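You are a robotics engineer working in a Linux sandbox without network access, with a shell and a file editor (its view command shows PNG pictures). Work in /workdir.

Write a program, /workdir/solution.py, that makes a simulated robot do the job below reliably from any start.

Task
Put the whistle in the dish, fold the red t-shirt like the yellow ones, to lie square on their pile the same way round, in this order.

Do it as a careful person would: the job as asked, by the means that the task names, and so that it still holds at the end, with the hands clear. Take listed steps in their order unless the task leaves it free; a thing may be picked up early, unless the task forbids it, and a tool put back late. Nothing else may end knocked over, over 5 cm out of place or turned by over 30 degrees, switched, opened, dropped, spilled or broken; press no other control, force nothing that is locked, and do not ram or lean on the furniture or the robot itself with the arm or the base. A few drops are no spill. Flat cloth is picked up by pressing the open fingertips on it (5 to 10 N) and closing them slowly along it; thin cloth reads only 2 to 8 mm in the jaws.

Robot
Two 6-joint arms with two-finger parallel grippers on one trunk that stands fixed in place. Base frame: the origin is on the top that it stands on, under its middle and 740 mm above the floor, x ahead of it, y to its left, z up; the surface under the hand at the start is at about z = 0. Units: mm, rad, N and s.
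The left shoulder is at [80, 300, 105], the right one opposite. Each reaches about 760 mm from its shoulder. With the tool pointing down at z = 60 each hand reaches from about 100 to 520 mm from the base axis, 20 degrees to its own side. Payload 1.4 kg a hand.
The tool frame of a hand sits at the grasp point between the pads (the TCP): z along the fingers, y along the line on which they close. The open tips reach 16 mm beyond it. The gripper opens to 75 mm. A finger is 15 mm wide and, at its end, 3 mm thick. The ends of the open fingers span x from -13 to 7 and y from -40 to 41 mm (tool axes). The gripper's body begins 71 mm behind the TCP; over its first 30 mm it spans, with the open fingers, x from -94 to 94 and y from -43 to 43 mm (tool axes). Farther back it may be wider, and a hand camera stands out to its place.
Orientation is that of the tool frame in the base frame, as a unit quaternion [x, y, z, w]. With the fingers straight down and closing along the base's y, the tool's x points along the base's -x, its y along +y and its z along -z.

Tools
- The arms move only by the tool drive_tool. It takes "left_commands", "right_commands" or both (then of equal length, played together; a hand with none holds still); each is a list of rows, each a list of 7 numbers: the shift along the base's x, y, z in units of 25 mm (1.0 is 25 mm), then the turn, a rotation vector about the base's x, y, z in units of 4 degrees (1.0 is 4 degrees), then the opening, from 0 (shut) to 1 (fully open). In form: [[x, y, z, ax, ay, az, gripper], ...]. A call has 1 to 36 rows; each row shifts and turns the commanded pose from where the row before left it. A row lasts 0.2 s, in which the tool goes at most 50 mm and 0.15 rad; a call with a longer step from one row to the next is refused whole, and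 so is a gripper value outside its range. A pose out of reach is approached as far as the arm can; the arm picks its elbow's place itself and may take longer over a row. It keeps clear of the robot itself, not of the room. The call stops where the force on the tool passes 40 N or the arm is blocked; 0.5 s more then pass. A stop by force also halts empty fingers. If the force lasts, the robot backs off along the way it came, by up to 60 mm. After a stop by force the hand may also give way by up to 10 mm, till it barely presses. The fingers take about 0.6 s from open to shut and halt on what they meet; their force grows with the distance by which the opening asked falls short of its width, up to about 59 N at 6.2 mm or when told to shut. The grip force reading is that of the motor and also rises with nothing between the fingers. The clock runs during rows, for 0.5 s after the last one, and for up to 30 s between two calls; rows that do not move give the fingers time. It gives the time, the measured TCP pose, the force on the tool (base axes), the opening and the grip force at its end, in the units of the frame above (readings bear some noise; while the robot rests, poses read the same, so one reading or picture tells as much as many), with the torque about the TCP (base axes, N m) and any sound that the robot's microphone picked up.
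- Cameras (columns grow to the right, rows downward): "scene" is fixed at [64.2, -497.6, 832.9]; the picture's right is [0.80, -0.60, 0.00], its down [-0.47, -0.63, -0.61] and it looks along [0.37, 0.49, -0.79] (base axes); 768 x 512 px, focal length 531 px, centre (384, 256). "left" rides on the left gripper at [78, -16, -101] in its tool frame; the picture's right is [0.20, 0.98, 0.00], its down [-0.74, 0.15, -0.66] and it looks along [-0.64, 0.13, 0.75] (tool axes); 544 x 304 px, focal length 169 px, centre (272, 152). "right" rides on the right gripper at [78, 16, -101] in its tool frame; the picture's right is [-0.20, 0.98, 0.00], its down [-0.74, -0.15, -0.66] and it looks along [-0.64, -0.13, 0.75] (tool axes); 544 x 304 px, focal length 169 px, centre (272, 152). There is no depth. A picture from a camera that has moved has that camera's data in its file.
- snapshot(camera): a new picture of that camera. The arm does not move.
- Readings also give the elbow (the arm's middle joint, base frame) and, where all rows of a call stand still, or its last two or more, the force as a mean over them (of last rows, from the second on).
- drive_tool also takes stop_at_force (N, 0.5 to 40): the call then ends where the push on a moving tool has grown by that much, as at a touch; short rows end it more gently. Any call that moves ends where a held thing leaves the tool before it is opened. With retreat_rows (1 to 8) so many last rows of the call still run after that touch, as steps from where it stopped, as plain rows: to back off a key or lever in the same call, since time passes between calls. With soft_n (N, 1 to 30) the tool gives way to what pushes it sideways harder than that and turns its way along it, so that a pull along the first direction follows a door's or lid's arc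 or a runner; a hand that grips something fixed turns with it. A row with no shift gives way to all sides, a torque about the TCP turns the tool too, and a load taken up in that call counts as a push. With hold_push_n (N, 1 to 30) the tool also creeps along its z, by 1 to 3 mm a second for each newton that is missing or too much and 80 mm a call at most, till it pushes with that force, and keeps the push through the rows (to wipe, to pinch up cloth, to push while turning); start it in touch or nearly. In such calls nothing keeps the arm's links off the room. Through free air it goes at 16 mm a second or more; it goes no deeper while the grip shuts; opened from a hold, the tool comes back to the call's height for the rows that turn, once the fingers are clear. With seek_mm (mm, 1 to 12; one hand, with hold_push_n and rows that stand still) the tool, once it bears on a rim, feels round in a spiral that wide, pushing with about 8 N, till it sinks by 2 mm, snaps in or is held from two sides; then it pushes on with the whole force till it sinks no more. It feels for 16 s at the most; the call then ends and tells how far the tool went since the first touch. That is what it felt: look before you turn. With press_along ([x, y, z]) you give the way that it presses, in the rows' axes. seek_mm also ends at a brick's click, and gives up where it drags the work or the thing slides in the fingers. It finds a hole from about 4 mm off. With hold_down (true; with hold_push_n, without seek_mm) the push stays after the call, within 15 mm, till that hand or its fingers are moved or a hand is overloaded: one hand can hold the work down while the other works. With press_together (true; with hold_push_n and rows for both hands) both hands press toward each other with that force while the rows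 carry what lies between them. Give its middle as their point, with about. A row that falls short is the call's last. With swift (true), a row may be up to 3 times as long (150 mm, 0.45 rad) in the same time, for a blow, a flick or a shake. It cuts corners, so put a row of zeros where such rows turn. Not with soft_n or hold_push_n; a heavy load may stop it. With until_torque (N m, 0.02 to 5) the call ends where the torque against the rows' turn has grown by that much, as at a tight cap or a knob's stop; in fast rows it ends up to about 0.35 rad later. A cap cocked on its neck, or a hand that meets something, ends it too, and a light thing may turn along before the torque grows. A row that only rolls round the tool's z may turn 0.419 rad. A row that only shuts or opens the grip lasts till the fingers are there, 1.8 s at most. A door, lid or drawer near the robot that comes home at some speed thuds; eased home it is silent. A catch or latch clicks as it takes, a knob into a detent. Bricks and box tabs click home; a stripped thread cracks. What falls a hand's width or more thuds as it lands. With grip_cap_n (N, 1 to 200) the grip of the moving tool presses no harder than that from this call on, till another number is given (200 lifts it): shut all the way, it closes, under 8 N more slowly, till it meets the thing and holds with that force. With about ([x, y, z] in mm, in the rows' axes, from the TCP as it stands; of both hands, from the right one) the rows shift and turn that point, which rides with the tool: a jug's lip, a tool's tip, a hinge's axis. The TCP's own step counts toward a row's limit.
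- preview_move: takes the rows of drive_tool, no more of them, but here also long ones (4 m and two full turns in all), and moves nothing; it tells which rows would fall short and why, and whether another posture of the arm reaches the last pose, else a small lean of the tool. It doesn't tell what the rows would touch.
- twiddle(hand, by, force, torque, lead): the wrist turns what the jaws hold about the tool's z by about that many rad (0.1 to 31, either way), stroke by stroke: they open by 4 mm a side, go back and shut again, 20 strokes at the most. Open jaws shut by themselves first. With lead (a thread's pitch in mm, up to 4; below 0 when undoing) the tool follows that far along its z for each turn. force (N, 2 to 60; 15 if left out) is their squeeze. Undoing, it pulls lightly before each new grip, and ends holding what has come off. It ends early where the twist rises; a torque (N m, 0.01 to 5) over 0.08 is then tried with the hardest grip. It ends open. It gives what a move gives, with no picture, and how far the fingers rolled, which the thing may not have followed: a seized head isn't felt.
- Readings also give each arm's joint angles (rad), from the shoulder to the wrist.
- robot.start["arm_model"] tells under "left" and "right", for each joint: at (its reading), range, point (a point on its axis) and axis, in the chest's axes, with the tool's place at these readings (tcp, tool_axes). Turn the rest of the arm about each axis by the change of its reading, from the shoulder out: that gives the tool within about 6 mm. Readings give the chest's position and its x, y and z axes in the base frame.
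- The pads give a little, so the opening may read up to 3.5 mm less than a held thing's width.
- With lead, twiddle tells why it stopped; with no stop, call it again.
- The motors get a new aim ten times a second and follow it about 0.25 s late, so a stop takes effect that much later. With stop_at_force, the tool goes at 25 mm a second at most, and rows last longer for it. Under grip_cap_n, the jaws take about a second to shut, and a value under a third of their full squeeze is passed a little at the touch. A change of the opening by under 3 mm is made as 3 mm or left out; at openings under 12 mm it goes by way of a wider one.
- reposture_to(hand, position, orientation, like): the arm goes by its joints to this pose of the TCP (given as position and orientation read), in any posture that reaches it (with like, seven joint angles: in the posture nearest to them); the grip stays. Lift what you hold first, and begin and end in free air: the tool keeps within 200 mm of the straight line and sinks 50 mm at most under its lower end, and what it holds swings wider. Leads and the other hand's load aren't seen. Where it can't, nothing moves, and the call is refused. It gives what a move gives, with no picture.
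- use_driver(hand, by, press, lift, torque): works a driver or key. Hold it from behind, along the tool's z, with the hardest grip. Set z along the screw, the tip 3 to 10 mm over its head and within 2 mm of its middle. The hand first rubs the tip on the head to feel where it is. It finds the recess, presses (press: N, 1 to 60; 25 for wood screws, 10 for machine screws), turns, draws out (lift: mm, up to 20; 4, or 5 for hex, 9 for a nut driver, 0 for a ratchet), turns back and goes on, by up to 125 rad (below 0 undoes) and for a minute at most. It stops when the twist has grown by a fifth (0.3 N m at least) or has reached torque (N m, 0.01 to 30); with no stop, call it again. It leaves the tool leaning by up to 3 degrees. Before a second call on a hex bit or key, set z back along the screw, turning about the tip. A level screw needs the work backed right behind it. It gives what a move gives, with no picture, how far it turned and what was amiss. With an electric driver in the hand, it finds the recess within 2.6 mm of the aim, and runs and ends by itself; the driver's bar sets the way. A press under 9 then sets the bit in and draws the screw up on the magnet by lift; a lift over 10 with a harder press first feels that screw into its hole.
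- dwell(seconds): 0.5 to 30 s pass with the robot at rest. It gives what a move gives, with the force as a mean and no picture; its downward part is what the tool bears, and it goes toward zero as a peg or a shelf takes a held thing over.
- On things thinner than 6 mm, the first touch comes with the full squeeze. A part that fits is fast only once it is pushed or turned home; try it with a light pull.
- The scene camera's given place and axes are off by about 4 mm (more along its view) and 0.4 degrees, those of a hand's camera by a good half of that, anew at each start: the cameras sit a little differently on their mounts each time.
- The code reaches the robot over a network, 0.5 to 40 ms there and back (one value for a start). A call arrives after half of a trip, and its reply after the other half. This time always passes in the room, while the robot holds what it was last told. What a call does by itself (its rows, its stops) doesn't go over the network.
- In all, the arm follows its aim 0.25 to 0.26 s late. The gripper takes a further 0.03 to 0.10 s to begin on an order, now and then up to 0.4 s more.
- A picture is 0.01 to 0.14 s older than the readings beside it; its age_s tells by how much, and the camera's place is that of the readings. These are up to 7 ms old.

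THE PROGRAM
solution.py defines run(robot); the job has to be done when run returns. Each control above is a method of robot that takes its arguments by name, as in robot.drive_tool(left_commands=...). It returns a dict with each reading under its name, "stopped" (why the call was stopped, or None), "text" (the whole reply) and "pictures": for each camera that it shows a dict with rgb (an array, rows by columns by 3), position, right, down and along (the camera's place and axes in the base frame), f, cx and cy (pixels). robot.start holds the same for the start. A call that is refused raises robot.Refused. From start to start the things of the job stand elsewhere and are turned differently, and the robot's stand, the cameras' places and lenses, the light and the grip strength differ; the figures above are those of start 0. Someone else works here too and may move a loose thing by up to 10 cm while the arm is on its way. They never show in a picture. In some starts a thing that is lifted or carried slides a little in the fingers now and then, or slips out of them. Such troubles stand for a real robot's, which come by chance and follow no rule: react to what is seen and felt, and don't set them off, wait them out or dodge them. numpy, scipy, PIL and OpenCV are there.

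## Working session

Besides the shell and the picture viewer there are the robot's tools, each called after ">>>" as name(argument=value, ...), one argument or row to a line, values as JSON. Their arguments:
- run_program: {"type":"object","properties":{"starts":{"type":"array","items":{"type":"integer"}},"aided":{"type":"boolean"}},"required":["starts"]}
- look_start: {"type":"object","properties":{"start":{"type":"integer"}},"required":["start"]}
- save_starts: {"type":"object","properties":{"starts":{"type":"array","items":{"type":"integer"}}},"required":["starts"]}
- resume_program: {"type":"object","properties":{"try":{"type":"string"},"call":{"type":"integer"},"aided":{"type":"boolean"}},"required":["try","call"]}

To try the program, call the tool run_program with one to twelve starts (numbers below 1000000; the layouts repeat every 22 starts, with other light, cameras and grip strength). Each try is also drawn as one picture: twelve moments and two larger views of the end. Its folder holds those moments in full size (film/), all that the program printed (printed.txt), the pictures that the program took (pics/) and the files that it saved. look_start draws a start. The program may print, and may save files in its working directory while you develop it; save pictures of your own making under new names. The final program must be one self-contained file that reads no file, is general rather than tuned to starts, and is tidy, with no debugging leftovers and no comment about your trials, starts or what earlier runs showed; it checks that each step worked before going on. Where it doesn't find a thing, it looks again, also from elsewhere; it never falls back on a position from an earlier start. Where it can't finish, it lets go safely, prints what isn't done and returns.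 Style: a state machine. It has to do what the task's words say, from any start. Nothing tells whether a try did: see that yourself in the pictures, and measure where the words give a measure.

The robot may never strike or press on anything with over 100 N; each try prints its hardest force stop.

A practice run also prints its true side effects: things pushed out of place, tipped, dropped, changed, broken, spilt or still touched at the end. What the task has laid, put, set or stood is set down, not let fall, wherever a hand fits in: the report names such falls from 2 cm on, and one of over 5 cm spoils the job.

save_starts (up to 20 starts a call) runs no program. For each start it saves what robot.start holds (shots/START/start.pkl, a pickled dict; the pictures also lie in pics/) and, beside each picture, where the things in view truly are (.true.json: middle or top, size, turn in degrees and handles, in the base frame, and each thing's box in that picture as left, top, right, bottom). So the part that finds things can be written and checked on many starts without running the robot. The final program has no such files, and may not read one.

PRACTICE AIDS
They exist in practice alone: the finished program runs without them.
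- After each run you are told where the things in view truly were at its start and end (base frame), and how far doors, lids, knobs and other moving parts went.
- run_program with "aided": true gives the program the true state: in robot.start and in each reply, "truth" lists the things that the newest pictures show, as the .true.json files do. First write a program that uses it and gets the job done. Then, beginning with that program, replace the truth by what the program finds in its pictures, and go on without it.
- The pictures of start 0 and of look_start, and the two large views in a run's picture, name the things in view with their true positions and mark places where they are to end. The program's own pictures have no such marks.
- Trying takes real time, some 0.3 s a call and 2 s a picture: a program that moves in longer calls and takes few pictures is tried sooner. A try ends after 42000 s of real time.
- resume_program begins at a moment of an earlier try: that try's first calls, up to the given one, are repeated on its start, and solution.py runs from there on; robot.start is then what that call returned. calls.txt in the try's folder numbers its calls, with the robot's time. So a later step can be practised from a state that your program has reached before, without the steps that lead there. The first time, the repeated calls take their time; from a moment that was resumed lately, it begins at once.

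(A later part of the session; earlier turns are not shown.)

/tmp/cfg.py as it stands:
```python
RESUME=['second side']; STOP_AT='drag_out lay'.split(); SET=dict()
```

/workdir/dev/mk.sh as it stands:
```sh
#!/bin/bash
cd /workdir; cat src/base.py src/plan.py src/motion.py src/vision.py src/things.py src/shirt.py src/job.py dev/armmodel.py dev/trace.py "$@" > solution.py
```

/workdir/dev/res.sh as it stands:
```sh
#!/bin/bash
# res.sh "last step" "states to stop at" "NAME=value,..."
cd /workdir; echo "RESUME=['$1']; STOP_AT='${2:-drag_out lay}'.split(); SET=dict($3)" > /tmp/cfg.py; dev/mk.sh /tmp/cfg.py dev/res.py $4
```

```bash
cd /workdir && sed -n 331,600p src/job.py; cat dev/res.py
```

```text
            view = View([self.eyes.picture(hand)], 6)
            near = view.seen & (norm(TABLE.points - grasp.pose.position) < 130) & (np.abs(self.cloth.depth) > 22)
            wrong = near & (view.red != self.cloth.mask) & ~TABLE.grown(self.cloth.print, 15)
            error, twist = self.eyes.misreading(hand, self.arms.pose(hand).position)
            shift = (aimed[hand] - error) * vec(1, 1, 0)
            log("  aim", hand, shift.round(), np.degrees(twist).round(), "wrong", round(wrong.sum() / max(near.sum(), 1), 2), near.sum())
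            if wrong.sum() > 0.25 * near.sum() > 50 and not self.failures:
                raise Stuck("the shirt has moved")
            grasps[hand] = self.plan.corrected(hand, grasp, shift, -twist)
        self.arms.take(grasps, push)

    def lift(self, stops, pace):
        self.arms.play(self.arms.path(stops[0], by_joints=True), slack=80)
        self.arms.settle(stops[0])
        self.arms.move(*stops[1:], pace=pace, by_joints=True)
        self.arms.check_hold(stops[0])

    def span(self):
        left, right = (self.arms.pose(h).tip for h in HANDS)
        return norm(left + self.eyes.error("left", left) - right - self.eyes.error("right", right))

    def stretch(self, length):
        """Part the hands until the cloth is taut or this long. Returns how far apart they can be."""
        arms = self.arms
        while (before := self.span()) < length - 8:
            step = min((length - before) / 2, 13)
            arms.move({h: arms.aim[h]._replace(position=arms.aim[h].position + sign * step * Y)
                       for h, sign in pair(1, -1).items()})
            pull = (arms.read("right", "force") - arms.read("left", "force"))[1] / 2
            if pull > 8 or self.span() - before < 2 or (pull > 2.4 and self.span() - before < 1.5 * step):
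                return self.span() - 8
        return min(self.span(), length)

    def lay(self):
        """Hang the shirt from two points and draw it toward the robot while it comes down."""
        arms, lay = self.arms, self.choice
        grasps, stops, azimuths, _ = self.plan_lift(lay)
        self.grasp(grasps)
        self.lift(stops, (70, 0.25))
        length = lay.length if lay.flap else self.stretch(lay.length)
        ends = self.lay_ends(lay, length)
        tops = self.lay_tops(lay, ends, ends["right"][0] + lay.drop + 84)
        x = min(self.front + 44, *(self.plan.within_reach(h, p)[0] for h, p in tops.items()))
        tops = self.lay_tops(lay, ends, x)
        log("lay", length, ends, tops)
        stops = [self.stop({h: p + (tops[h] - p) * s for h, p in ends.items()}, azimuths) for s in (1, 0.75, 0.5, 0.25, 0)]
        if lay.flap:
            stops += [self.stop({**ends, "left": ends["left"] + lay.flap * vec(ahead, 0, up)}, azimuths, {"left": 0.8 * ahead * Y})
                      for ahead, up in ((0.4, 0.12), (0.8, -0.05), (1, -0.3))]
        stops = self.plan.track(arms.aim, stops)
        rows = arms.path(stops[0], pace=(48, 0.2), by_joints=True)
        rows += rows[-1:] * 4
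        arms.play(rows + arms.through(stops[1:], rows[-1], pace=(55, 0.22), by_joints=True))
        arms.check_hold(HANDS)
        arms.release(HANDS, brushes={"left": X} if lay.flap else {})
        return self.did(lay.name)

    def drag_spots(self):
        """Where one hand may take the shirt, the best first: a loose end, else anywhere inside its outline."""
        cloth = self.cloth
        beside = self.table() & ~self.pile.holds(TABLE.points, 55) & ~self.dish.holds(TABLE.points, 35)
        if self.failures < 2:
            if not self.history:
                tip = cloth.extreme(Y)
            else:
                tip = cloth.ends()[0] if self.history[-1] == "drag" else cloth.extreme(X)
            if TABLE.sample(beside, tip[None]):
                yield self.spot(tip, play=1.0)
        for area, z in ((beside, 0), (self.pile.holds(TABLE.points, -30), PILE_TOP)):
            depth = np.minimum(cloth.depth, self.front - 35 - TABLE.points[..., 0]) * area
            inner = TABLE.points[depth > np.clip(depth.max() - 5, 15, 28)]
            for k in range(4 if len(inner) else 0):
                way = heading(2.0 * (len(self.history) + self.failures + k))
                yield Spot.pinch(at_height(inner[(inner @ way).argmax()], z))

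    def plan_drag(self):
        top = vec(335, self.left_limit() - 90, 555)
        end = top - vec(5, 520, 531)
        for spot in self.drag_spots():
            up = [at_height(spot.point * (1 - s) + top * s, z + spot.point[2] * (1 - s))
                  for s, z in ((0, 65), (0.1, 205), (0.4, 390), (1, top[2]))]
            try:
                grasps, cost = self.plan_grasps({"right": spot}, {"right": top})
                if cost < 3.5:
                    return grasps, self.plan.track({"right": grasps["right"].pose}, [
                        self.stop({"right": p}, {"right": grasps["right"].azimuth})
                        for p in up + [top + (end - top) * s for s in (0.25, 0.5, 0.75, 1)]])
            except Stuck:
                continue
        raise Stuck("the shirt is out of reach")

    def drag_out(self):
        """Lift the shirt by one point and lay it out in a line, so that a far corner comes to its end."""
        grasps, stops = self.plan_drag()
        self.grasp(grasps, 100)
        self.lift(stops[:4], (90, 0.28))
        self.arms.move(*stops[4:], pace=(65, 0.25), by_joints=True)
        self.arms.check_hold(["right"])
        self.arms.release(["right"], 0.45)
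        return self.did("drag")

    # ---- Folding

    def first_fold(self):
        """A point of the folded edge, the direction across the shirt, and how far in the collar's middle lies."""
        fit = self.fit
        near = [self.cloth.extreme(-fit.rotation[:, 0], fit.place(vec(-FOLD_U, y, 0)), 60) for y in (-340, -50)]
        across = np.cross(unit(near[1] - near[0]), UP)
        return near[0], across, (fit.place(vec(0, -412, 0)) - near[0]) @ across

    def half_folded(self):
        if self.fit.shape is not SIDEWAYS or self.cloth.face_up:
            return False
        edge, across, collar = self.first_fold()
        hem = (self.fit.place(vec(150, 0, 0)) - edge) @ across
        log("first fold: collar", collar, "hem", hem, self.cloth.area)
        return self.fit.score > 0.68 and abs(collar - FOLD_U) < 22 and abs(hem - 150 - FOLD_U) < 35

    def squared(self, length, tolerance, widest):
        """Whether the shirt is a tidy rectangle of this length and of the pile's width."""
        box = self.cloth.box(np.pi / 2)
        log("squared", box, self.cloth.excess(box), self.cloth.cover(box))
        return (abs(2 * box.half[0] - length) < tolerance and 160 < 2 * box.half[1] < widest
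                and self.cloth.excess(box).max() < 24 and self.cloth.cover(box) > 0.9)

    def dragged(self, drag):
        """How far the shirt's trailing end has truly come in a drag by about so much."""
        view, way = View([self.eyes.picture("scene")], 6), unit(drag)
        tail = (np.abs(self.cloth.depth) < 25) & ((TABLE.points - self.cloth.extreme(-way)) @ way < 70)
        misses = Grid((-35, -45), (36, 46), 2.5).points.reshape(-1, 3)
        seen = TABLE.sample(view.seen * np.where(view.red, 1, -1), TABLE.points[tail] + drag + misses[:, None])
        agreement = (seen * np.where(self.cloth.mask[tail], 1, -1)).sum(axis=1) / (np.abs(seen).sum(axis=1) + 200)
        log("dragged", drag, misses[(agreement - norm(misses) / 800).argmax()], agreement.max(), np.abs(seen).mean())
        return drag + misses[(agreement - norm(misses) / 800).argmax()]

    def turn_over(self, spots, goals, drag=0 * X):
        """Carry two spots of an edge in an arc to their goals, like the page of a book; drag the shirt first."""
        onward = unit(sum(goals[h] - s.point for h, s in spots.items()) * vec(1, 1, 0))
        spans = {h: (goals[h] - s.point) @ onward for h, s in spots.items()}

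        def stop(grasps, angle, shift):
            share = np.interp(angle, (0.6, 2.6), (0, 1))
            return self.stop({h: goals[h] + shift - span * onward * (1 + np.cos(angle)) / 2
                              + min(0.45 * span, 150) * np.sin(angle) * UP for h, span in spans.items()},
                             {h: g.azimuth + share * flip_roll(g.bearing, onward) for h, g in grasps.items()},
                             dict.fromkeys(HANDS, 0.85 * share * np.cross(UP, onward)))

        def route(grasps, moved):
            pull, steps = drag + 16 * unit(drag), int(np.ceil(norm(drag) / 45))
            places = [(0.6, min(k / steps, 1) * pull) for k in range(steps + 2)] if steps else [(0.6, drag)]
            places += [(0.6 + (np.pi - 0.6) * s, pull + (moved - pull) * s) for s in np.linspace(0, 1, 9)[1:]]
            return self.plan.track({h: g.pose for h, g in grasps.items()}, [stop(grasps, *place) for place in places])

        later = ({h: p + drag for h, p in goals.items()}, 0.0, onward)
        self.rehearse(route(self.plan_grasps(spots, *later)[0], drag)[-1])
        grasps, cost = self.plan_grasps(spots, *later)
        self.grasp(grasps)
        stops = route(grasps, drag)
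        log("turn", [s.point.round() for s in spots.values()], goals, drag, cost, self.plan.risk(stops))
        poses([{h: g.pose for h, g in grasps.items()}] + stops)
        self.lift(stops[:-8] if drag.any() else stops, (35, 0.2))
        if drag.any():
            stops = route(grasps, self.dragged(drag))
            peek(self)
            self.arms.move(*stops[-8:], pace=(35, 0.2), by_joints=True)
            self.arms.check_hold(HANDS)
        self.arms.arrive(stops[-1])
        peek(self)
        self.arms.release(HANDS, brushes=dict.fromkeys(HANDS, onward))

    def fold_second_side(self):
        edge, across, collar = self.first_fold()
        width = np.clip(2 * collar, 168, 176) + 8
        spots = pair(self.hem_corner(), self.spot(self.cloth.nearest_edge(self.fit.place(vec(236, -291, 0))),
                                                  self.fit.rotation @ heading(np.pi + 0.3), 23, play=0.3, tilt=0.3))
        goals = {h: mirrored(s.point, edge + width * across, across) + 15 * UP for h, s in spots.items()}
        goals["left"] -= 10 * across
        self.turn_over(spots, goals)
        return self.did("second side")

    def fold_in_half(self):
        """Draw the strip to the left by its hem, into the reach of both hands, and lay the hem on the shoulders."""
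        box = self.cloth.box(np.pi / 2)
        along, sides = heading(box.yaw), pair(heading(box.yaw - np.pi / 2), heading(box.yaw + np.pi / 2))
        spots = {h: Spot(self.cloth.inside_corner(along, side, 22, 21), bearing(-along - 0.2 * side), 0.25, 44.0, (0.28, 0.14, 0))
                 for h, side in sides.items()}
        goals = {h: box.centre - (box.half[0] - HEM) * along + (box.half[1] - SPREAD) * side + 20 * UP for h, side in sides.items()}
        self.turn_over(spots, goals, along * max(min(self.pile.corners()[:, 1].min() - 38, 35) - box.centre[1], 0))
        return self.did("half")

    def collar_miss(self, offset):
        """How far the left tip of the collar lies ahead of its place on the pile, and how far to the left of it."""
        view = View([self.eyes.picture("scene")], self.pile.top + 6)
        view.red &= self.pile.holds(TABLE.points, 60)
        tip = Cloth(view).extreme(heading(self.pile.yaw + np.pi - 0.25))
        return self.pile.local(tip)[:2] - vec(-FOLDED_HALF[0], 56 + offset)

    def stack(self):
        """Lift the folded shirt by its fold, set its collar on that of the pile and lay it down from there."""
        arms, box = self.arms, self.cloth.box(np.pi / 2)
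        pile = self.pile = self.search(find_pile, self.table(), self.look(1))
        along, side, out = heading(box.yaw), heading(box.yaw - np.pi / 2), heading(pile.yaw)
        collar, swing = box.local(self.cloth.collar(box)), wrap(pile.yaw + np.pi - box.yaw)
        edge = pile.centre - FOLDED_HALF[0] * out + 0.3 * collar[1] * np.cross(UP, out) + pile.top * UP
        start, offsets = box.centre + (box.half[0] - DEPTH) * along, pair(66, -66)
        hang = box.half[0] - DEPTH - collar[0]
        spots = {h: Spot(start + offsets[h] * side, box.yaw + np.pi + skew, 0.15, DEPTH + 22.0, (0.28, 0.2))
                 for h, skew in pair(0.36, 0.55).items()}
        top, over = start - 0.6 * hang * along + (hang + 80) * UP, edge - 15 * out + (hang + 40) * UP
        carry = [(start + (top - start) * vec(s * s, s * s, s), 0, s / 2) for s in (0.2, 0.45, 0.7, 1)]
        carry += [(top + (over - top) * s, min(1.25 * s, 1), 0.5) for s in (0.2, 0.4, 0.6, 0.8)]
        down = [(over, 1, 0.5)]
        down += [(edge + ((hang + 12) * s - 15) * out + (20 + (hang - 12) * (1 - s ** 1.5)) * UP, 1, 0.5 + s / 2)
                 for s in np.linspace(0, 1, 7)]

        def stop(grasps, slant, centre, swung, flipped):
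            frame = turn(swing * swung * UP) @ turn(np.pi * flipped * side) @ turn(slant * min(2 * flipped, 1) * UP)
            ridges = {h: heading(g.bearing + np.pi / 2) for h, g in grasps.items()}
            return (self.stop({h: centre + PART * offset * frame @ side for h, offset in offsets.items()},
                              {h: g.azimuth + swing * swung + flip_roll(g.bearing, -along) * flipped for h, g in grasps.items()},
                              dict.fromkeys(HANDS, 1.4 * np.cross(UP, out) * max(flipped - 0.5, 0)), RING),
                    {h: (ridges[h] @ g.pose.axes, frame @ ridges[h]) for h, g in grasps.items()})

        def route(grasps, slant, places, begin=None):
            return self.plan.track(begin or {h: g.pose for h, g in grasps.items()}, *zip(*(stop(grasps, slant, *p) for p in places)))

        later, slant = ({h: down[-1][0] + offset * np.cross(UP, out) for h, offset in offsets.items()}, swing, -along), 0.0
        self.rehearse(route(self.plan_grasps(spots, *later)[0], slant, carry + down)[-1])
        grasps, cost = self.plan_grasps(spots, *later)
        self.grasp(grasps)
        stops = route(grasps, slant, carry + down)
        log("stack", [s.point.round() for s in spots.values()], hang, pile, down[-1][0], cost, self.plan.risk(stops))
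        poses([{h: g.pose for h, g in grasps.items()}] + stops)
        log("off hinge", [[round(np.degrees(np.arccos(np.clip(st[h].axes @ hs[h][0] @ hs[h][1], -1, 1)))) for h in HANDS] for st, (w, hs) in zip(stops, (stop(grasps, slant, *p) for p in carry + down))])
        peek(self)
        for tolerance in (10, 14, np.inf):
            self.lift(stops[:-7], (35, 0.2))
            arms.arrive(stops[-8])
            peek(self)
            arms.move(*stops[-7:], pace=(28, 0.2), by_joints=True)
            arms.check_hold(HANDS)
            arms.arrive(stops[-1])
            ahead, aside = self.collar_miss(-0.7 * collar[1])
            log("collar", slant, ahead, aside)
            peek(self)
            if abs(aside) < tolerance:
                break
            slant += np.clip(aside / 170, -0.25, 0.25)
            stops = route(grasps, slant, down[-2:1:-1] + down, arms.aim)
        arms.release(HANDS, brushes=dict.fromkeys(HANDS, out))
        self.did("stack")
        return "check_pile"

    def check_pile(self):
        pictures = self.look(1) + self.look(3)
        cloth = self.cloth = Cloth(View(pictures, PILE_TOP + 6))
        box = cloth.box(self.pile.yaw)
        misses = np.abs(self.pile.local(box.corners())[:, :2]) - FOLDED_HALF
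        log("ON PILE", box, self.pile, misses, cloth.excess(box), cloth.cover(box), cloth.face_up)
        dump(self, pictures, PILE_TOP + 6)
        self.shirt_done = (cloth.face_up and np.abs(misses).max() < 22 and cloth.excess(box).max() < 16
                           and cloth.cover(box) > 0.92)
        if STOP_ON_PILE and not self.shirt_done: return "done"  # DEV
        return "find_whistle" if self.shirt_done else "inspect"


def run(robot):
    Job(Traced(robot)).run()
def run(robot):
    job=Job(Traced(robot))
    if job.robot.start['time']>5:
        job.survey(); job.dish=job.search(find_dish,job.free_table(),job.look(1)); job.keep_off()
        job.whistle_done=True; job.history=list(RESUME); job.survey=lambda:'inspect'; job.find_whistle=lambda:'done'
        for s in STOP_AT: setattr(job,s,lambda:'done')
        globals().update(SET)
    job.run()
```

```bash
cd /workdir && cat src/vision.py src/things.py
```

```text
class Grid:
    """Square cells over a part of the table; the first index runs along x, the second along y."""

    def __init__(self, low, high, cell):
        self.low, self.cell = at_height(low, 0), cell
        steps = [np.arange(a, b, cell) for a, b in zip(low[:2], high[:2])]
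        self.points = np.stack(np.meshgrid(*steps, [0.0], indexing="ij"), axis=-1)[:, :, 0]

    def sample(self, image, points, order=0):
        index = np.moveaxis((points - self.low)[..., :2], -1, 0) / self.cell
        return ndimage.map_coordinates(image.astype(np.float32), index, order=order, mode="nearest")

    def depth(self, mask):
        """Distance to the outline of the mask: above zero inside it, below zero outside."""
        inside, outside = (cv2.distanceTransform(np.uint8(m), cv2.DIST_L2, 5) for m in (mask, ~mask))
        return np.where(mask, inside - 0.5, 0.5 - outside) * self.cell

    def disc(self, radius):
        size = 2 * int(radius / self.cell + 0.5) + 1
        return cv2.getStructuringElement(cv2.MORPH_ELLIPSE, (size, size))

    def opened(self, mask, radius):
        return cv2.morphologyEx(np.uint8(mask), cv2.MORPH_OPEN, self.disc(radius)) > 0

    def closed(self, mask, radius):
        return cv2.morphologyEx(np.uint8(mask), cv2.MORPH_CLOSE, self.disc(radius)) > 0

    def grown(self, mask, radius):
        return cv2.dilate(np.uint8(mask), self.disc(radius)) > 0

    def rectangle(self, mask):
        """The tightest rectangle round a mask, with the bearing of its long side."""
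        centre, size, angle = cv2.minAreaRect(np.float32(self.points[mask][:, :2]))
        angle = np.radians(angle) + (np.pi / 2 if size[0] < size[1] else 0)
        return Block(at_height(centre, 0), wrap(angle, np.pi), (vec(max(size), min(size)) + self.cell) / 2, 0.0)

    def hull(self, mask):
        cells = np.int32(np.argwhere(mask)[:, ::-1])
        return cv2.fillConvexPoly(np.zeros(mask.shape, np.uint8), cv2.convexHull(cells), 1) > 0


TABLE = Grid((40, -800), (680, 500), 2.5)


def blobs(mask):
    """The connected parts of a mask, largest first."""
    labels, count = ndimage.label(mask)
    sizes = np.bincount(labels.ravel())[1:]
    return [labels == k + 1 for k in np.argsort(-sizes)[:min(count, 8)]]


class Picture:
    """A camera picture, with the robot's own parts blanked out."""

    def __init__(self, data, balls, radii, gripper=None):
        self.rgb = np.float32(data["rgb"])
        self.position = np.array(data["position"], float)
        self.axes = np.array([data["right"], data["down"], data["along"]], float)
        self.focal, self.centre = data["f"], vec(data["cx"], data["cy"]) - 0.5
        self.neutral, self.trust = np.zeros(3), 1.0
        self.clear = np.full(self.rgb.shape[:2], 255, np.uint8)
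        for pixel, depth, radius in zip(*self.project(balls), radii):
            if depth > radius + 20:
                stretch = np.hypot(1, norm(pixel - self.centre) / self.focal)
                cv2.circle(self.clear, np.int32(pixel).tolist(), int((radius + 8) * self.focal / depth * stretch), 0, -1)
        if gripper is not None:
            hull = cv2.convexHull(np.int32(self.project(gripper)[0]))
            cv2.fillConvexPoly(self.clear, hull, 0)
            cv2.polylines(self.clear, [hull], True, 0, 9)

    def project(self, points):
        local = (points - self.position) @ self.axes.T
        return self.centre + self.focal * local[..., :2] / np.maximum(local[..., 2:], 1), local[..., 2]

    def flatten(self, grid, z):
        """Logarithms of the colours seen on the level z, against the table top's own, and how well
        each cell is seen (0: not at all)."""
        points = grid.points + z * UP
        pixels, depth = self.project(points)
        pixels = np.float32(np.clip(pixels, -9, 9999))
        colours = cv2.remap(self.rgb, pixels, None, cv2.INTER_LINEAR, borderMode=cv2.BORDER_REPLICATE)
        seen = (cv2.remap(self.clear, pixels, None, cv2.INTER_LINEAR) == 255) & (depth > 1)
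        distance = norm(points - self.position)
        steepness = (self.position[2] - z) / distance
        quality = seen * (steepness > 0.35) * steepness ** 2 * self.focal / distance
        return np.log(colours + 8) - self.neutral, self.trust * quality

    def table_colour(self):
        """The commonest grey on the table, or None where too little of it shows."""
        colours, quality = self.flatten(TABLE, 0)
        colours = colours[(quality > 0) & (np.abs(TABLE.points[..., 0] - 305) < 195)]
        colours = colours[np.abs(np.diff(colours)).max(axis=1) < 0.25]
        return np.median(colours, axis=0) if len(colours) > 500 else None


class View:
    """What pictures show on one level, sorted by colour; each cell comes from those that see it best."""

    def __init__(self, pictures, z, grid=TABLE):
        self.grid = grid
        colours, quality = (np.array(a) for a in zip(*(picture.flatten(grid, z) for picture in pictures)))
        weights = quality[..., None] ** 3
        colours = (colours * weights).sum(axis=0) / (weights.sum(axis=0) + 1e-12)
        self.quality = quality.max(axis=0)
        self.seen = self.quality > 0
        self.light = colours.mean(axis=-1)
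        red_green, green_blue = colours[..., 0] - colours[..., 1], colours[..., 1] - colours[..., 2]
        grey = (np.abs(red_green) < 0.22) & (np.abs(green_blue) < 0.22)
        self.red = self.seen & (red_green - green_blue > 0.35) & (red_green > 0.45)
        self.yellow = self.seen & (green_blue - red_green > 0.25) & (green_blue > 0.45)
        self.warmth = self.seen * np.minimum(red_green + green_blue, 4 * np.minimum(red_green, green_blue + 0.05))
        self.whiteness = self.seen * (self.light - np.abs(red_green) / 2 - np.abs(green_blue))
        self.bare = self.seen & grey & (np.abs(self.light) < 0.4)

    def grain(self):
        """The fine pattern of the bare table top, and where that shows."""
        bare = np.float32(~self.grid.grown(~self.bare, 8))
        fine, coarse = (cv2.GaussianBlur(np.float32(self.light) * bare, (0, 0), s)
                        / (cv2.GaussianBlur(bare, (0, 0), s) + 1e-6) for s in (1.2, 7))
        return np.clip(fine - coarse, -0.05, 0.05) * bare, bare


class Eyes:
    """Takes pictures, and finds where a hand camera truly is from the pattern of the table top."""

    POLE = np.outer(np.arange(30, 900, 25), UP)
    POLE_RADII = np.where(POLE[:, 2] < 130, 45, 18)
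    ARM_RADII = np.maximum(Kinematics.RADII, 38)

    def __init__(self, arms):
        self.arms = arms
        self.neutral = {}
        self.grain, self.weight = np.zeros((2,) + TABLE.points.shape[:2], np.float32)
        self.errors = {h: [] for h in HANDS}

    def picture(self, camera):
        data = self.arms.robot.snapshot(camera=camera)["pictures"][camera]
        balls = [self.arms.kin[h].balls(self.arms.joints(h))[:12 if h == camera else None] for h in HANDS]
        radii = [self.ARM_RADII[:len(b)] for b in balls]
        picture = Picture(data, np.vstack(balls + [self.POLE]), np.concatenate(radii + [self.POLE_RADII]),
                          self.gripper_hull(camera) if camera in HANDS else None)
        if self.neutral.get(camera) is None:
            self.neutral[camera] = picture.table_colour()
        if self.neutral[camera] is not None:
            picture.neutral = self.neutral[camera]
        if camera in HANDS:
            tcp, axes = self.arms.pose(camera).position, picture.axes
            local = axes @ (tcp - picture.position)
            if self.register(picture):
                self.errors[camera].append((tcp, picture.position + local @ picture.axes - tcp,
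                                            turn_between(axes.T, picture.axes.T)))
            else:
                picture.trust = 0.3
                picture.position = picture.position + self.error(camera, tcp)
        return picture

    def misreading(self, hand, point):
        """The shift and the turn by which a hand near this point truly differs from how it is read."""
        if not self.errors[hand]:
            return np.zeros((2, 3))
        known = np.array(self.errors[hand])
        return np.average(known[:, 1:], axis=0, weights=1 / (norm(known[:, 0] - point) ** 2 + 30 ** 2) ** 2)

    def error(self, hand, point):
        return self.misreading(hand, point)[0] * vec(1, 1, 0)

    def gripper_hull(self, hand):
        pose, half = self.arms.pose(hand), self.arms.width(hand) / 2
        outline = ((5, half + 3, 12), (-14, half + 3, 16), (-2, half + 22, -62), (-80, half + 30, -55),
                   (-10, 62, -75), (-10, 55, -105), (-80, 55, -130))
        return pose.position + np.array([(x, side * y, z) for side in (-1, 1) for x, y, z in outline]) @ pose.axes.T

    def learn(self, picture):
        """Add the table's pattern from a picture of known pose, where none is known yet."""
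        pattern, bare = View([picture], 0).grain()
        new = (bare > 0) & (self.weight == 0) & (picture.trust == 1)
        self.grain[new], self.weight[new] = pattern[new], 1

    def matches(self, picture, reach):
        """Points of the table as the picture places them, and where their pattern truly lies."""
        pattern, bare = View([picture], 0).grain()
        padded, side, pairs = np.pad(self.grain, reach), 12, []
        for i in range(side, len(bare) - side, 7):
            for j in range(side, len(bare[0]) - side, 7):
                patch = np.s_[i - side:i + side, j - side:j + side]
                if bare[patch].mean() > 0.7 and self.weight[patch].mean() > 0.6:
                    window = padded[i - side:i + side + 2 * reach, j - side:j + side + 2 * reach]
                    _, score, _, at = cv2.minMaxLoc(cv2.matchTemplate(window, pattern[patch], cv2.TM_CCOEFF_NORMED))
                    if score > 0.45:
                        pairs.append(TABLE.points[i, j] + np.outer((0, TABLE.cell), vec(at[1] - reach, at[0] - reach, 0)))
        return np.swapaxes(np.reshape(pairs, (-1, 2, 3)), 0, 1)

    def register(self, picture):
        """Correct the picture's pose; tells whether that worked."""
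        position, axes, change = picture.position, picture.axes, np.zeros(6)

        def pose(change):
            return position + 9 * change[:3], axes @ turn(0.06 * change[3:]).T

        def misses(change):
            place, turned = pose(change)
            world = rays @ turned
            return (place - world * place[2] / world[:, 2:] - true)[:, :2]

        def residuals(change, spread):
            miss = misses(change)
            return np.append(miss / np.hypot(spread, norm(miss))[:, None], change / 2)

        for reach, spreads in ((24, (25, 10, 5)), (8, (5, 3)), (4, (3,))):
            seen, true = self.matches(picture, reach)
            if len(seen) < 12:
                break
            rays = (seen - picture.position) @ picture.axes.T
            for spread in spreads:
                change = optimize.least_squares(residuals, change, args=(spread,), max_nfev=30).x
            picture.position, picture.axes = pose(change)
        else:
            if (norm(misses(change)) < 3).sum() > max(10, 0.6 * len(seen)) and np.abs(change).max() < 4:
                return True
        picture.position, picture.axes = position, axes
        return False


WHISTLE_HALF, DISH_HALF, PILE_HALF = vec(27, 11), vec(51, 36), vec(108, 88)
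WHISTLE_TOP, DISH_TOP, PILE_TOP = 22.0, 18.0, 50.0
FOLDED_HALF = vec(114, 94)


def find_box(strength, seen, levels, half, limit):
    """The patch that stands out in strength and comes nearest to a rectangle of this size, or None."""
    best, area = None, 4 * half.prod() / TABLE.cell ** 2
    for level in levels:
        labels, _ = ndimage.label(strength > level, np.ones((3, 3)))
        sizes = np.bincount(labels.ravel())
        for label in np.flatnonzero((sizes > 0.3 * area) & (sizes < 2 * area)):
            patch = labels == label
            box, hull = TABLE.rectangle(patch), TABLE.hull(patch)
            around = TABLE.grown(hull, 12) & ~TABLE.grown(hull, 5)
            misfit = (np.abs(box.half - half).sum() + 30 * max(0.85 - hull.sum() * TABLE.cell ** 2 / (4 * box.half.prod()), 0)
                      + 25 * (strength[around] > level - 0.08).mean() + 25 * max(0.8 - seen[around].mean(), 0))
            if misfit < limit:
                best, limit = box, misfit
    return best


def find_whistle(pictures, area):
    view = View(pictures, WHISTLE_TOP / 2)
    cloth = TABLE.grown(TABLE.opened(view.red | view.yellow, 20), 12)
    strength = np.where(area & view.seen & ~cloth, view.warmth, 9)
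    box = find_box(strength, view.seen, np.arange(0.25, 1.3, 0.1), WHISTLE_HALF, 17)
    return box and box._replace(top=WHISTLE_TOP)


def find_dish(pictures, area):
    view = View(pictures, DISH_TOP - 2)
    cloth = TABLE.closed(TABLE.opened(view.red | view.yellow, 15), 60)
    box = find_box(view.whiteness * (area & ~cloth), view.seen, np.arange(0.08, 0.6, 0.05), DISH_HALF, 11)
    return box and box._replace(top=DISH_TOP)


def footprint(pictures, colour, levels, area):
    """The rectangle that a thick flat thing of this colour covers on all of the levels, or None."""
    parts = [blobs(TABLE.closed(TABLE.opened(getattr(View(pictures, z), colour) & area, 4), 15)) for z in levels]
    common = all(parts) and np.all([TABLE.hull(part[0]) for part in parts], axis=0)
    return TABLE.rectangle(common) if np.any(common) else None


def find_pile(pictures, area):
    """The yellow pile, with its yaw pointing from the collar to the fold, or None."""
    box = footprint(pictures, "yellow", (PILE_TOP - 4, 14), area)
    if box is None or np.abs(box.half - PILE_HALF).max() > 14:
        return None
    view = View(pictures, PILE_TOP - 4)
    printed = box.local(TABLE.points[box.holds(TABLE.points, -20) & view.seen & ~view.yellow])[:, 0]
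    return box._replace(yaw=wrap(box.yaw + np.pi * (printed.mean() < 0)), top=PILE_TOP) if len(printed) else None


def front_edge(pictures):
    """How far ahead the table top reaches."""
    bare = blobs(TABLE.opened(View(pictures, 0).bare, 8))
    return np.percentile(TABLE.points[bare[0]][:, 0], 99.5) + 12
```

```bash
cd /workdir && cat src/shirt.py; cat dev/m3.sh; cat dev/mock.py
```

```text
class Cloth:
    """The red shirt as it lies on the table."""

    def __init__(self, view):
        parts = blobs(TABLE.closed(TABLE.opened(view.red, 3), 5))
        if not parts or parts[0].sum() * TABLE.cell ** 2 < 8000:
            raise Stuck("the red shirt is not in sight")
        near = TABLE.grown(parts[0], 30)
        red = np.any([part for part in parts if (part & near).any()], axis=0)
        white = (view.whiteness > 0.2) & TABLE.closed(red, 75)
        self.mask = ndimage.binary_fill_holes(TABLE.closed(red | white, 5))
        self.print = TABLE.opened(self.mask & ~red & (view.light > np.median(view.light[red]) + 0.45), 3)
        self.points = TABLE.points[self.mask]
        self.centre = self.points.mean(axis=0)
        self.area = len(self.points) * TABLE.cell ** 2
        self.face_up = self.print.sum() * TABLE.cell ** 2 > 250
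        self.depth = cv2.GaussianBlur(TABLE.depth(self.mask), (0, 0), 1.5)
        slope = -np.stack(np.gradient(self.depth), axis=-1)
        self.normals = slope / (norm(slope)[..., None] + 1e-6)
        rim = TABLE.grown(self.mask, 8) & ~self.mask
        self.hidden = (rim & ~view.seen).sum() / rim.sum()

    def extreme(self, outward, near=None, radius=50):
        """The cloth's farthest point in a direction, or the farthest one near a given point."""
        points = self.points
        if near is not None:
            distances = norm(points - near)
            points = points[distances < max(radius, distances.min() + 15)]
        reach = points @ outward
        return points[reach > reach.max() - 3].mean(axis=0)

    def nearest_edge(self, point):
        rim = TABLE.points[np.abs(self.depth) < TABLE.cell]
        return rim[norm(rim - point).argmin()]

    def inward(self, point):
        return unit(self.points[norm(self.points - point) < 60].mean(axis=0) - point)

    def inside_corner(self, end, side, from_end, from_side):
        """The point so far inside the cloth from the edges that face these two directions."""
        reach, offset = self.points @ end, self.points @ side
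        across = offset[np.abs(reach - reach.max() + 50) < 10].max() - from_side
        return across * side + (reach[np.abs(offset - across - 5) < 5].max() - from_end) * end

    def collar(self, box):
        """The point midway between the collar's tips, at the rear end of the folded shirt's rectangle."""
        tips = [self.extreme(-heading(box.yaw), box.centre + turn(box.yaw * UP) @ vec(-box.half[0], side, 0), 40)
                for side in (-56, 56)]
        middle = box.local(sum(tips) / 2)
        return box.centre + turn(box.yaw * UP) @ vec(middle[0], np.clip(middle[1], -10, 10), 0)

    def ends(self):
        """The two points that lie farthest apart, the left one first."""
        ways = heading(np.radians(np.arange(0, 180, 5)))
        way = ways[np.ptp(self.points @ ways.T, axis=0).argmax()]
        return self.extreme(way), self.extreme(-way)

    def box(self, yaw):
        """The rectangle that the cloth's straight edges follow, with its yaw nearest to the given one."""
        yaw += wrap(TABLE.rectangle(TABLE.opened(self.mask, 25)).yaw - yaw, np.pi / 2)
        local = self.points @ turn(yaw * UP)
        sides = np.zeros((2, 3))
        for k in (0, 1):
            lanes = [local[np.abs(local[:, 1 - k] - at) < 4, k] for at in np.percentile(local[:, 1 - k], range(10, 91, 8))]
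            sides[:, k] = np.median([(lane.min() - 0.5, lane.max() + 0.5) for lane in lanes if len(lane)], axis=0)
        return Block(turn(yaw * UP) @ sides.mean(axis=0), yaw, (sides[1] - sides[0])[:2] / 2, 0.0)

    def excess(self, box):
        """How far the cloth sticks out of a rectangle, along it and across it."""
        return np.abs(box.local(self.points)[:, :2]).max(axis=0) - box.half

    def cover(self, box):
        """The share of a rectangle that the cloth covers."""
        return self.mask[box.holds(TABLE.points)].mean()


def trace(corners, step):
    """Evenly spaced points round a counter-clockwise polygon, and the outward normals there."""
    points, normals = [], []
    for a, b in zip(corners, np.roll(corners, -1, axis=0)):
        count = max(round(norm(b - a) / step), 1)
        points += [a + (b - a) * (k + 0.5) / count for k in range(count)]
        normals += [np.cross(unit(b - a), UP)] * count
    return np.array(points), np.array(normals)


class Shape:
    """The outline of the shirt when it has been laid out in a certain way (x ahead, y to the left).

    The edge nearer than x = loose is the one that the hands let go of, and may lie anyhow."""

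    def __init__(self, name, corners, loose, give):
        self.name, self.loose, self.give = name, loose, give
        self.corners = np.array(corners, float) @ np.eye(2, 3)
        outline, normals = trace(self.corners, 12)
        firm = outline[:, 0] > loose
        self.outline, self.normals = outline[firm], normals[firm]
        self.middle = outline.mean(axis=0)
        self.knots = self.middle + np.array([(x, y, 0) for x in range(-180, 181, 120) for y in range(-240, 241, 120)])

    def basis(self, points):
        """The ways in which the shape can be bent, stretched and shifted."""
        bumps = np.exp(-(norm(points[..., None, :] - self.knots) / 130) ** 2)
        return np.concatenate([self.give * bumps, 0.006 * self.give * (points - self.middle)[..., :2],
                               30 + 0 * points[..., :1]], axis=-1)


SLANT = ((0, 0), (185, 150), (200, 120), (285, 130), (275, 275), (245, 350), (180, 425), (110, 455), (0, 490))
BY_SLEEVES = Shape("by sleeves", ((-15, -235), (15, -240), (75, -205), (85, -158), (335, -150), (335, 150), (85, 158),
                                  (75, 205), (15, 240), (-15, 235)), 0, 8)
HEM_RIGHT = Shape("hem right", SLANT, 5, 14)
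HEM_LEFT = Shape("hem left", [(x, -y) for x, y in SLANT[::-1]], 5, 14)
SIDEWAYS = Shape("sideways", ((-115, -395), (-56, -427), (0, -412), (56, -427), (128, -388), (248, -310), (198, -232),
                              (155, -245), (150, 0), (-115, 0)), -70, 8)
SHAPES = (BY_SLEEVES, HEM_RIGHT, HEM_LEFT, SIDEWAYS)


class Fit:
    """A shape, placed and bent so as to follow the cloth's outline."""

    def __init__(self, cloth, shape):
        self.cloth, self.shape = cloth, shape
        _, self.middle, angle = max((self.placing(a) for a in np.radians(np.arange(-30, 31, 5))), key=lambda p: p[0])
        self.rotation = turn(angle * UP)
        basis = shape.basis(shape.outline)
        self.bend = np.zeros((basis.shape[1], 2))
        for spread in (30, 30, 22, 22, 16, 16, 12, 12):
            depth, normals, agree = self.compare()
            weights = agree / (1 + (depth / np.where(depth > 0, 2 * spread, spread)) ** 2) ** 2 / 8 ** 2
            rows = (basis[:, :, None] * normals[:, None, :]).reshape(len(basis), -1)
            wanted = depth + rows @ self.bend.ravel()
            self.bend = np.linalg.solve((rows.T * weights) @ rows + np.eye(rows.shape[1]),
                                        (rows.T * weights) @ wanted).reshape(-1, 2)
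        depth, _, agree = self.compare()
        self.matched = agree * np.exp(-(depth / 9) ** 2)
        region = self.region(self.place(trace(shape.corners, 10)[0]))
        near = ((TABLE.points - self.middle) @ self.rotation + shape.middle)[..., 0] < shape.loose + 20
        self.odd = ((region != cloth.mask) * np.where(near, 0.3, 1)).sum() / region.sum()
        self.score = self.matched.mean() - 2 * self.odd - 0.005 * (self.bend ** 2).sum()

    def placing(self, angle):
        """Where the stiff shape fits best at this angle: how well, the place of its middle, the angle."""
        cloth, shape, cell, half = self.cloth, self.shape, 4 * TABLE.cell, 32
        edge = np.exp(-(cloth.depth / 22) ** 2)[..., None] * cloth.normals
        image = cv2.blur(np.float32(np.dstack([edge, cloth.mask])), (4, 4))[::4, ::4]
        rotation = turn(angle * UP)

        def cells(points):
            return np.int32(((points - shape.middle) @ rotation.T)[:, :2] / cell + half + 0.5)

        layers = np.zeros((3, 2 * half + 1, 2 * half + 1), np.float32)
        layers[(slice(2), *cells(shape.outline).T)] = (shape.normals @ rotation.T)[:, :2].T
        cv2.fillPoly(layers[2], [cells(shape.corners)[:, ::-1]], 0.2)
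        image = np.pad(image, ((half, half), (half, half), (0, 0)))
        _, score, _, at = cv2.minMaxLoc(cv2.matchTemplate(image, np.dstack(layers), cv2.TM_CCORR))
        return score, TABLE.low + cell * vec(at[1], at[0], 0), angle

    def place(self, points):
        """Where points of the shape lie on the table."""
        return (self.middle + (points - self.shape.middle) @ self.rotation.T
                + self.shape.basis(points) @ self.bend @ np.eye(2, 3))

    def region(self, points):
        cells = np.int32((points - TABLE.low)[:, 1::-1] / TABLE.cell + 0.5)
        return cv2.fillPoly(np.zeros(self.cloth.mask.shape, np.uint8), [cells], 1) > 0

    def compare(self):
        """For the shape's outline: how deep in the cloth, the cloth's normal, and how well they agree."""
        points = self.place(self.shape.outline)
        normals = np.stack([TABLE.sample(self.cloth.normals[..., k], points, 1) for k in (0, 1)], axis=-1)
        cosine = (normals * (self.shape.normals @ self.rotation.T)[:, :2]).sum(axis=-1)
        return TABLE.sample(self.cloth.depth, points, 1), normals, np.clip((cosine - 0.6) / 0.25, 0, 1)
#!/bin/bash
cd /workdir; for p in ${PILES:-292,282 285,215 255,109}; do echo PILE $p; PILE=$p STEP=${STEP:-10} PYTHONDONTWRITEBYTECODE=1 python3 dev/mock.py; grep "TROUBLE\|^turn" /tmp/mock/log.txt;  grep -A18 "^stack" /tmp/mock/log.txt | sed -n "${L:-1,3p;6p;12p;18p}"; done
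"""Kinematics-only stand-in for the robot with a flat picture world, to catch errors before a slow run."""
import pickle, json, sys, numpy as np, importlib.util, os, cv2, glob, time
from scipy.spatial.transform import Rotation
sys.path[:0]=['/workdir/src','/workdir/dev']
from base import Kinematics, vec, gap
from armmodel import ARM_MODEL
from util import load_pic
KIN={h:Kinematics(h,ARM_MODEL[h]) for h in ('left','right')}
CAM={'left':(vec(78,-16,-100.3),vec(.203,.979,0),vec(-.643,.133,.754)),'right':(vec(77.7,14.8,-100.5),vec(-.203,.979,0),vec(-.643,-.133,.754))}
def H(c,z): 
    K=np.array([[c['f'],0,c['cx']-.5],[0,c['f'],c['cy']-.5],[0,0,1]]); R=np.array([c['right'],c['down'],c['along']])
    return K@R@np.array([[1,0,0],[0,1,0],[0,0,z]]-np.outer(c['position'],[0,0,1]))
rng=np.random.default_rng(0); g=cv2.GaussianBlur(rng.normal(0,1,(700,400)),(0,0),2.5); TEX=np.uint8(np.dstack([125+g/g.std()*5]*3)); FRONT=float(os.environ.get('FRONT',570))
TEX[:,int((FRONT+100)/2):]=(170,120,80); TM=np.array([[2,0,-100],[0,2,-850],[0,0,1.]])
RED,WHITE,YEL=(170,55,45),(215,205,195),(190,150,40)
def rect(x,y,a,b,yaw=0): 
    c,s=np.cos(yaw),np.sin(yaw); return np.array([(a,b),(-a,b),(-a,-b),(a,-b)])/2@np.array([[c,s],[-s,c]])+(x,y)
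def render(c,things,size):
    im=cv2.warpPerspective(TEX,H(c,0)@TM,size,borderValue=(150,100,70))
    for poly,z,col in things:
        uv=H(c,z)@np.c_[poly,np.ones(len(poly))].T
        if uv[2].min()>5: cv2.fillPoly(im,[np.int32((uv[:2]/uv[2]).T*16)],col,cv2.LINE_AA,4)
        else:
            m=np.zeros((700,400),np.uint8); cv2.fillPoly(m,[np.int32((poly-(-100,-850))/2)],255); m=cv2.warpPerspective(m,H(c,z)@TM,size); im[m>127]=col
    return im
PX,PY=eval(os.environ.get('PILE','285,209'))
class Refused(Exception): pass
class Mock:
    Refused=Refused
    def __init__(s,m):
        s.start=pickle.load(open(f'/workdir/shots/4/start.pkl','rb')); s.start['truth']=None; s.start['time']=10.*int(os.environ.get('STEP',0))
        s.r={k:v for k,v in s.start.items()}; s.pre={}; s.k=int(os.environ.get('STEP',0)); s.held=False; s.cam=load_pic('/workdir/shots/0/pics/000_scene.png')
        y=min(PY-88-45,60)-30; yf=min(y,-25)
        S=lambda sh,x,y:(sh.corners[:,:2]+(x,y),5,RED); pr=lambda x,y,z=5:(rect(x,y,70,70),z,WHITE)
        heap=[(rect(390,-380,170,170,.5),5,RED)]
        s.seq=[heap,heap,[(rect(330,y-400,120,330,.1),5,RED)],[(np.array([(330,y),(270,y-200),(330,y-470),(390,y-200)])-(0,110),5,RED)],[S(m.HEM_RIGHT,130,y-470)],[S(m.BY_SLEEVES,130,y-225),pr(220,y-225)],
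               [S(m.HEM_LEFT,130,y+15)],[S(m.SIDEWAYS,245,y+20)],[S(m.SIDEWAYS,245,y+20),pr(245,y-250)],[(np.maximum(m.SIDEWAYS.corners[:,:2],(-92,-999))+(245,yf+24),5,RED)],
               [(rect(240,yf+24-215,178,425,-.06),5,RED)],[(rect(240,min(PY-88-38,35)-108,188,228,-.06),5,RED)],[(rect(PX,PY,222,185),58,RED),pr(PX+40,PY,58)]]
    def drive_tool(s,left_commands=None,right_commands=None,swift=False,**kw):
        r=dict(s.r); QS={h:[KIN[h].from_readings(r[h+'_joint angles'])] for h in KIN}; s.n=getattr(s,'n',0)+1
        if left_commands and right_commands: assert len(left_commands)==len(right_commands)
        for h,rows in (('left',left_commands),('right',right_commands)):
            if not rows: continue
            assert 1<=len(rows)<=36
            p=np.array(r[h+'_position'],float); R=Rotation.from_quat(r[h+'_orientation'])
            p[2]-=s.pre.pop(h,0)
            if kw.get('hold_push_n'): s.pre[h]=12 if kw['hold_push_n']>4 else 6
            for row in rows:
                d=np.array(row[:3])*25; rv=np.radians(np.array(row[3:6])*4); f=3 if swift else 1
                assert np.linalg.norm(d)<=50*f and np.linalg.norm(rv)<=.15*f and 0<=row[6]<=1,(d,rv)
                p=p+d; R=Rotation.from_rotvec(rv)*R
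                q,mg=KIN[h].inverse(p,R.as_matrix())
                QS[h].append(q)
                if mg<0 and (q[2]<.45 or np.delete(np.minimum(q-KIN[h].low,KIN[h].high-q),2).min()<0): print('MOCK unreachable',h,p.round(),q.round(2))
            q=q.copy(); q[[0,4,5]]*=KIN[h].sign; q[4]+=np.pi/2; r[h+'_joint angles']=list(np.insert(q,2,0))
            r[h+'_position']=list(map(float,p.round(1))); r[h+'_orientation']=list(map(float,R.as_quat())); r[h+'_gripper_width']=max(17 if s.k==0 else 4,75*row[6]); r[h+'_grip_force']=15 if row[6]==0 else 0
        BL={h:KIN[h].balls(np.array(QS[h])) for h in KIN}; RR=Kinematics.RADII; G=gap(BL['left'],RR,BL['right'],RR)
        C=min((np.linalg.norm(np.maximum(np.abs(b[:,3:-2]-(PX,PY,0))-(114,94,50),0),axis=-1)-RR[3:-2]).min() for b in BL.values())
        S=min(gap(b[:,13:],RR[13:],b[:,:6],RR[:6]).min() for b in BL.values())
        if G.min()<22 or C<10 or S<12: print(f'MOCK step {s.k} call {s.n}: arms {G.min():.0f} (row {G.argmin()}/{len(G)-1}) pile {C:.0f} self {S:.0f}')
        held=r['left_grip_force']+r['right_grip_force']>5
        if s.held and not held: s.k=min(s.k+1,len(s.seq)-1)
        s.held=held
        r['time']=round(r['time']+.5+.2*len(rows or left_commands),1); r['pictures']={}
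        r['stopped']=None; r['text']=''; s.r=r
        return s.r
    def snapshot(s,camera):
        s.n=getattr(s,'n',0)+1
        things=[(rect(PX,PY,270,220),8,(200,150,100))]+[(rect(PX,PY,216,178),z,YEL) for z in (14,30,46)]+[(rect(PX+50,PY,60,90),46,WHITE),(rect(506,265,100,70),16,(210,210,210)),
                (rect(506,265,51,19) if s.k else rect(488,130,51,19,1),11,(230,110,40))]+s.seq[12 if s.k==11 and s.held and s.r['left_position'][1]>PY else s.k]
        if camera=='scene': c=dict(s.cam); c['rgb']=render(c,things,(768,512))
        else:
            p=np.array(s.r[camera+'_position']); R=Rotation.from_quat(s.r[camera+'_orientation']).as_matrix(); o,r,a=CAM[camera]
            c=dict(position=p+R@o,right=R@r,down=R@np.cross(a,r),along=R@a,f=169,cx=272,cy=152); c['rgb']=render(c,things,(544,304))
        return {'stopped':None,'pictures':{camera:c}}
    def dwell(s,seconds): return s.r
    def preview_move(s,**k): return {'text':'ok'}
if __name__=='__main__':
    spec=importlib.util.spec_from_file_location('sol','/workdir/solution.py'); m=importlib.util.module_from_spec(spec); spec.loader.exec_module(m)
    os.makedirs('/tmp/mock',exist_ok=True); os.chdir('/tmp/mock')
    m.run(Mock(m))
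```

```bash
cd /workdir && dev/res.sh "second side" "" "" && PILES="285,185 292,282" STEP=10 L="1,8p;11,12p;18,19p" dev/m3.sh
```

```text
PILE 285,185
MOCK step 11 call 59: arms -5 (row 2/24) pile 32 self 134
turn [[321,-29,0],[183,-22,-0]] {left:[310,-398,20] right:[150,-388,20]} [14.73,250,0] 1.47 0.02
stack [[311,6,0],[179,14,0]] 196 <284,180 0d 225x198> [363,180,70] 2.92 0.26
      l [300,28,10] z[0.10,-0.20,-1] y[-0.40,0.90,-0.20] r [164,35,12] z[0.30,-0.10,-1] y[-0.60,0.80,-0.30]
      l [313,1,55] z[-0.10,-0.50,-0.90] y[-0.40,0.80,-0.40] r [177,9,55] z[0.30,-0.10,-0.90] y[-0.70,0.60,-0.30]
      l [312,-18,124] z[0,-0.80,-0.70] y[0.20,0.60,-0.70] r [176,-10,124] z[0.50,0.20,-0.80] y[-0.60,0.80,-0.20]
      l [310,-52,193] z[0.20,-0.80,-0.60] y[0.40,0.60,-0.70] r [174,-44,193] z[0.50,0.40,-0.80] y[-0.60,0.80,0]
      l [306,-112,276] z[0.20,-0.90,-0.40] y[0.60,0.50,-0.70] r [170,-104,276] z[0.50,0.50,-0.70] y[-0.50,0.80,0.20]
      l [286,-27,278] z[0.40,-0.70,-0.60] y[0.30,0.70,-0.60] r [158,-73,278] z[0.50,0.50,-0.70] y[-0.50,0.80,0.20]
      l [255,54,280] z[0.50,-0.60,-0.60] y[-0,0.70,-0.70] r [155,-39,280] z[0.40,0.50,-0.80] y[-0.70,0.70,0.10]
      l [208,248,286] z[0.70,-0.10,-0.70] y[-0.60,0.50,-0.60] r [155,112,286] z[-0,0.80,-0.70] y[-1,0,0.10]
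      l [198,248,254] z[0.70,-0.10,-0.70] y[-0.60,0.50,-0.60] r [155,112,254] z[-0,0.70,-0.70] y[-1,0,0.10]
      l [363,248,70] z[0,-0,-1] y[-0.90,0.50,-0] r [363,112,70] z[-0.10,0.60,-0.80] y[-0.60,0.60,0.50]
off hinge [[24,19],[28,13],[15,15],[8,23],[13,7],[21,8],[32,4],[41,4],[28,4],[28,7],[21,9],[19,10],[13,12],[13,11],[8,9],[1,16]]
PILE 292,282
MOCK step 11 call 58: arms 17 (row 2/27) pile 88 self 114
turn [[321,-29,0],[183,-22,-0]] {left:[310,-398,20] right:[150,-388,20]} [14.73,250,0] 1.47 0.02
stack [[311,6,0],[179,14,0]] 196 <290,279 0d 222x190> [369,278,70] 0.73 0.27
      l [304,30,10] z[-0.20,-0.30,-0.90] y[-0.30,0.90,-0.20] r [164,35,10] z[0.10,-0.20,-1] y[-0.60,0.80,-0.20]
      l [313,1,55] z[-0.10,-0.30,-0.90] y[-0.20,0.90,-0.30] r [177,9,55] z[0.30,-0.10,-0.90] y[-0.70,0.60,-0.30]
      l [312,-18,124] z[-0.20,-0.60,-0.70] y[-0.20,0.80,-0.60] r [176,-10,124] z[0.50,0.20,-0.80] y[-0.60,0.80,-0.20]
      l [310,-52,193] z[-0.10,-0.80,-0.60] y[0.30,0.60,-0.80] r [174,-44,193] z[0.40,0.40,-0.80] y[-0.60,0.80,0.10]
      l [306,-112,276] z[-0.10,-0.90,-0.50] y[0.30,0.40,-0.80] r [170,-103,276] z[0.40,0.50,-0.70] y[-0.50,0.80,0.30]
      l [287,-8,278] z[0.20,-0.80,-0.60] y[0.10,0.70,-0.70] r [158,-54,278] z[0.40,0.50,-0.80] y[-0.50,0.80,0.30]
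      l [257,93,280] z[0.30,-0.60,-0.70] y[-0.20,0.70,-0.70] r [158,0,280] z[0.30,0.60,-0.70] y[-0.70,0.60,0.30]
      l [210,346,286] z[0.70,0.30,-0.70] y[-0.70,0.60,-0.40] r [161,210,286] z[-0.10,0.90,-0.50] y[-1,-0,0.30]
      l [200,346,254] z[0.60,0.20,-0.80] y[-0.80,0.50,-0.40] r [161,210,254] z[-0.20,0.80,-0.60] y[-1,-0,0.30]
      l [370,346,70] z[-0.10,-0.20,-1] y[-0.90,0.40,0] r [369,210,70] z[-0.30,0.80,-0.50] y[-0.60,0.30,0.70]
off hinge [[1,18],[16,16],[7,12],[6,18],[4,8],[12,5],[12,5],[8,10],[30,22],[24,16],[21,10],[16,13],[9,18],[5,18],[1,23],[6,31]]
```

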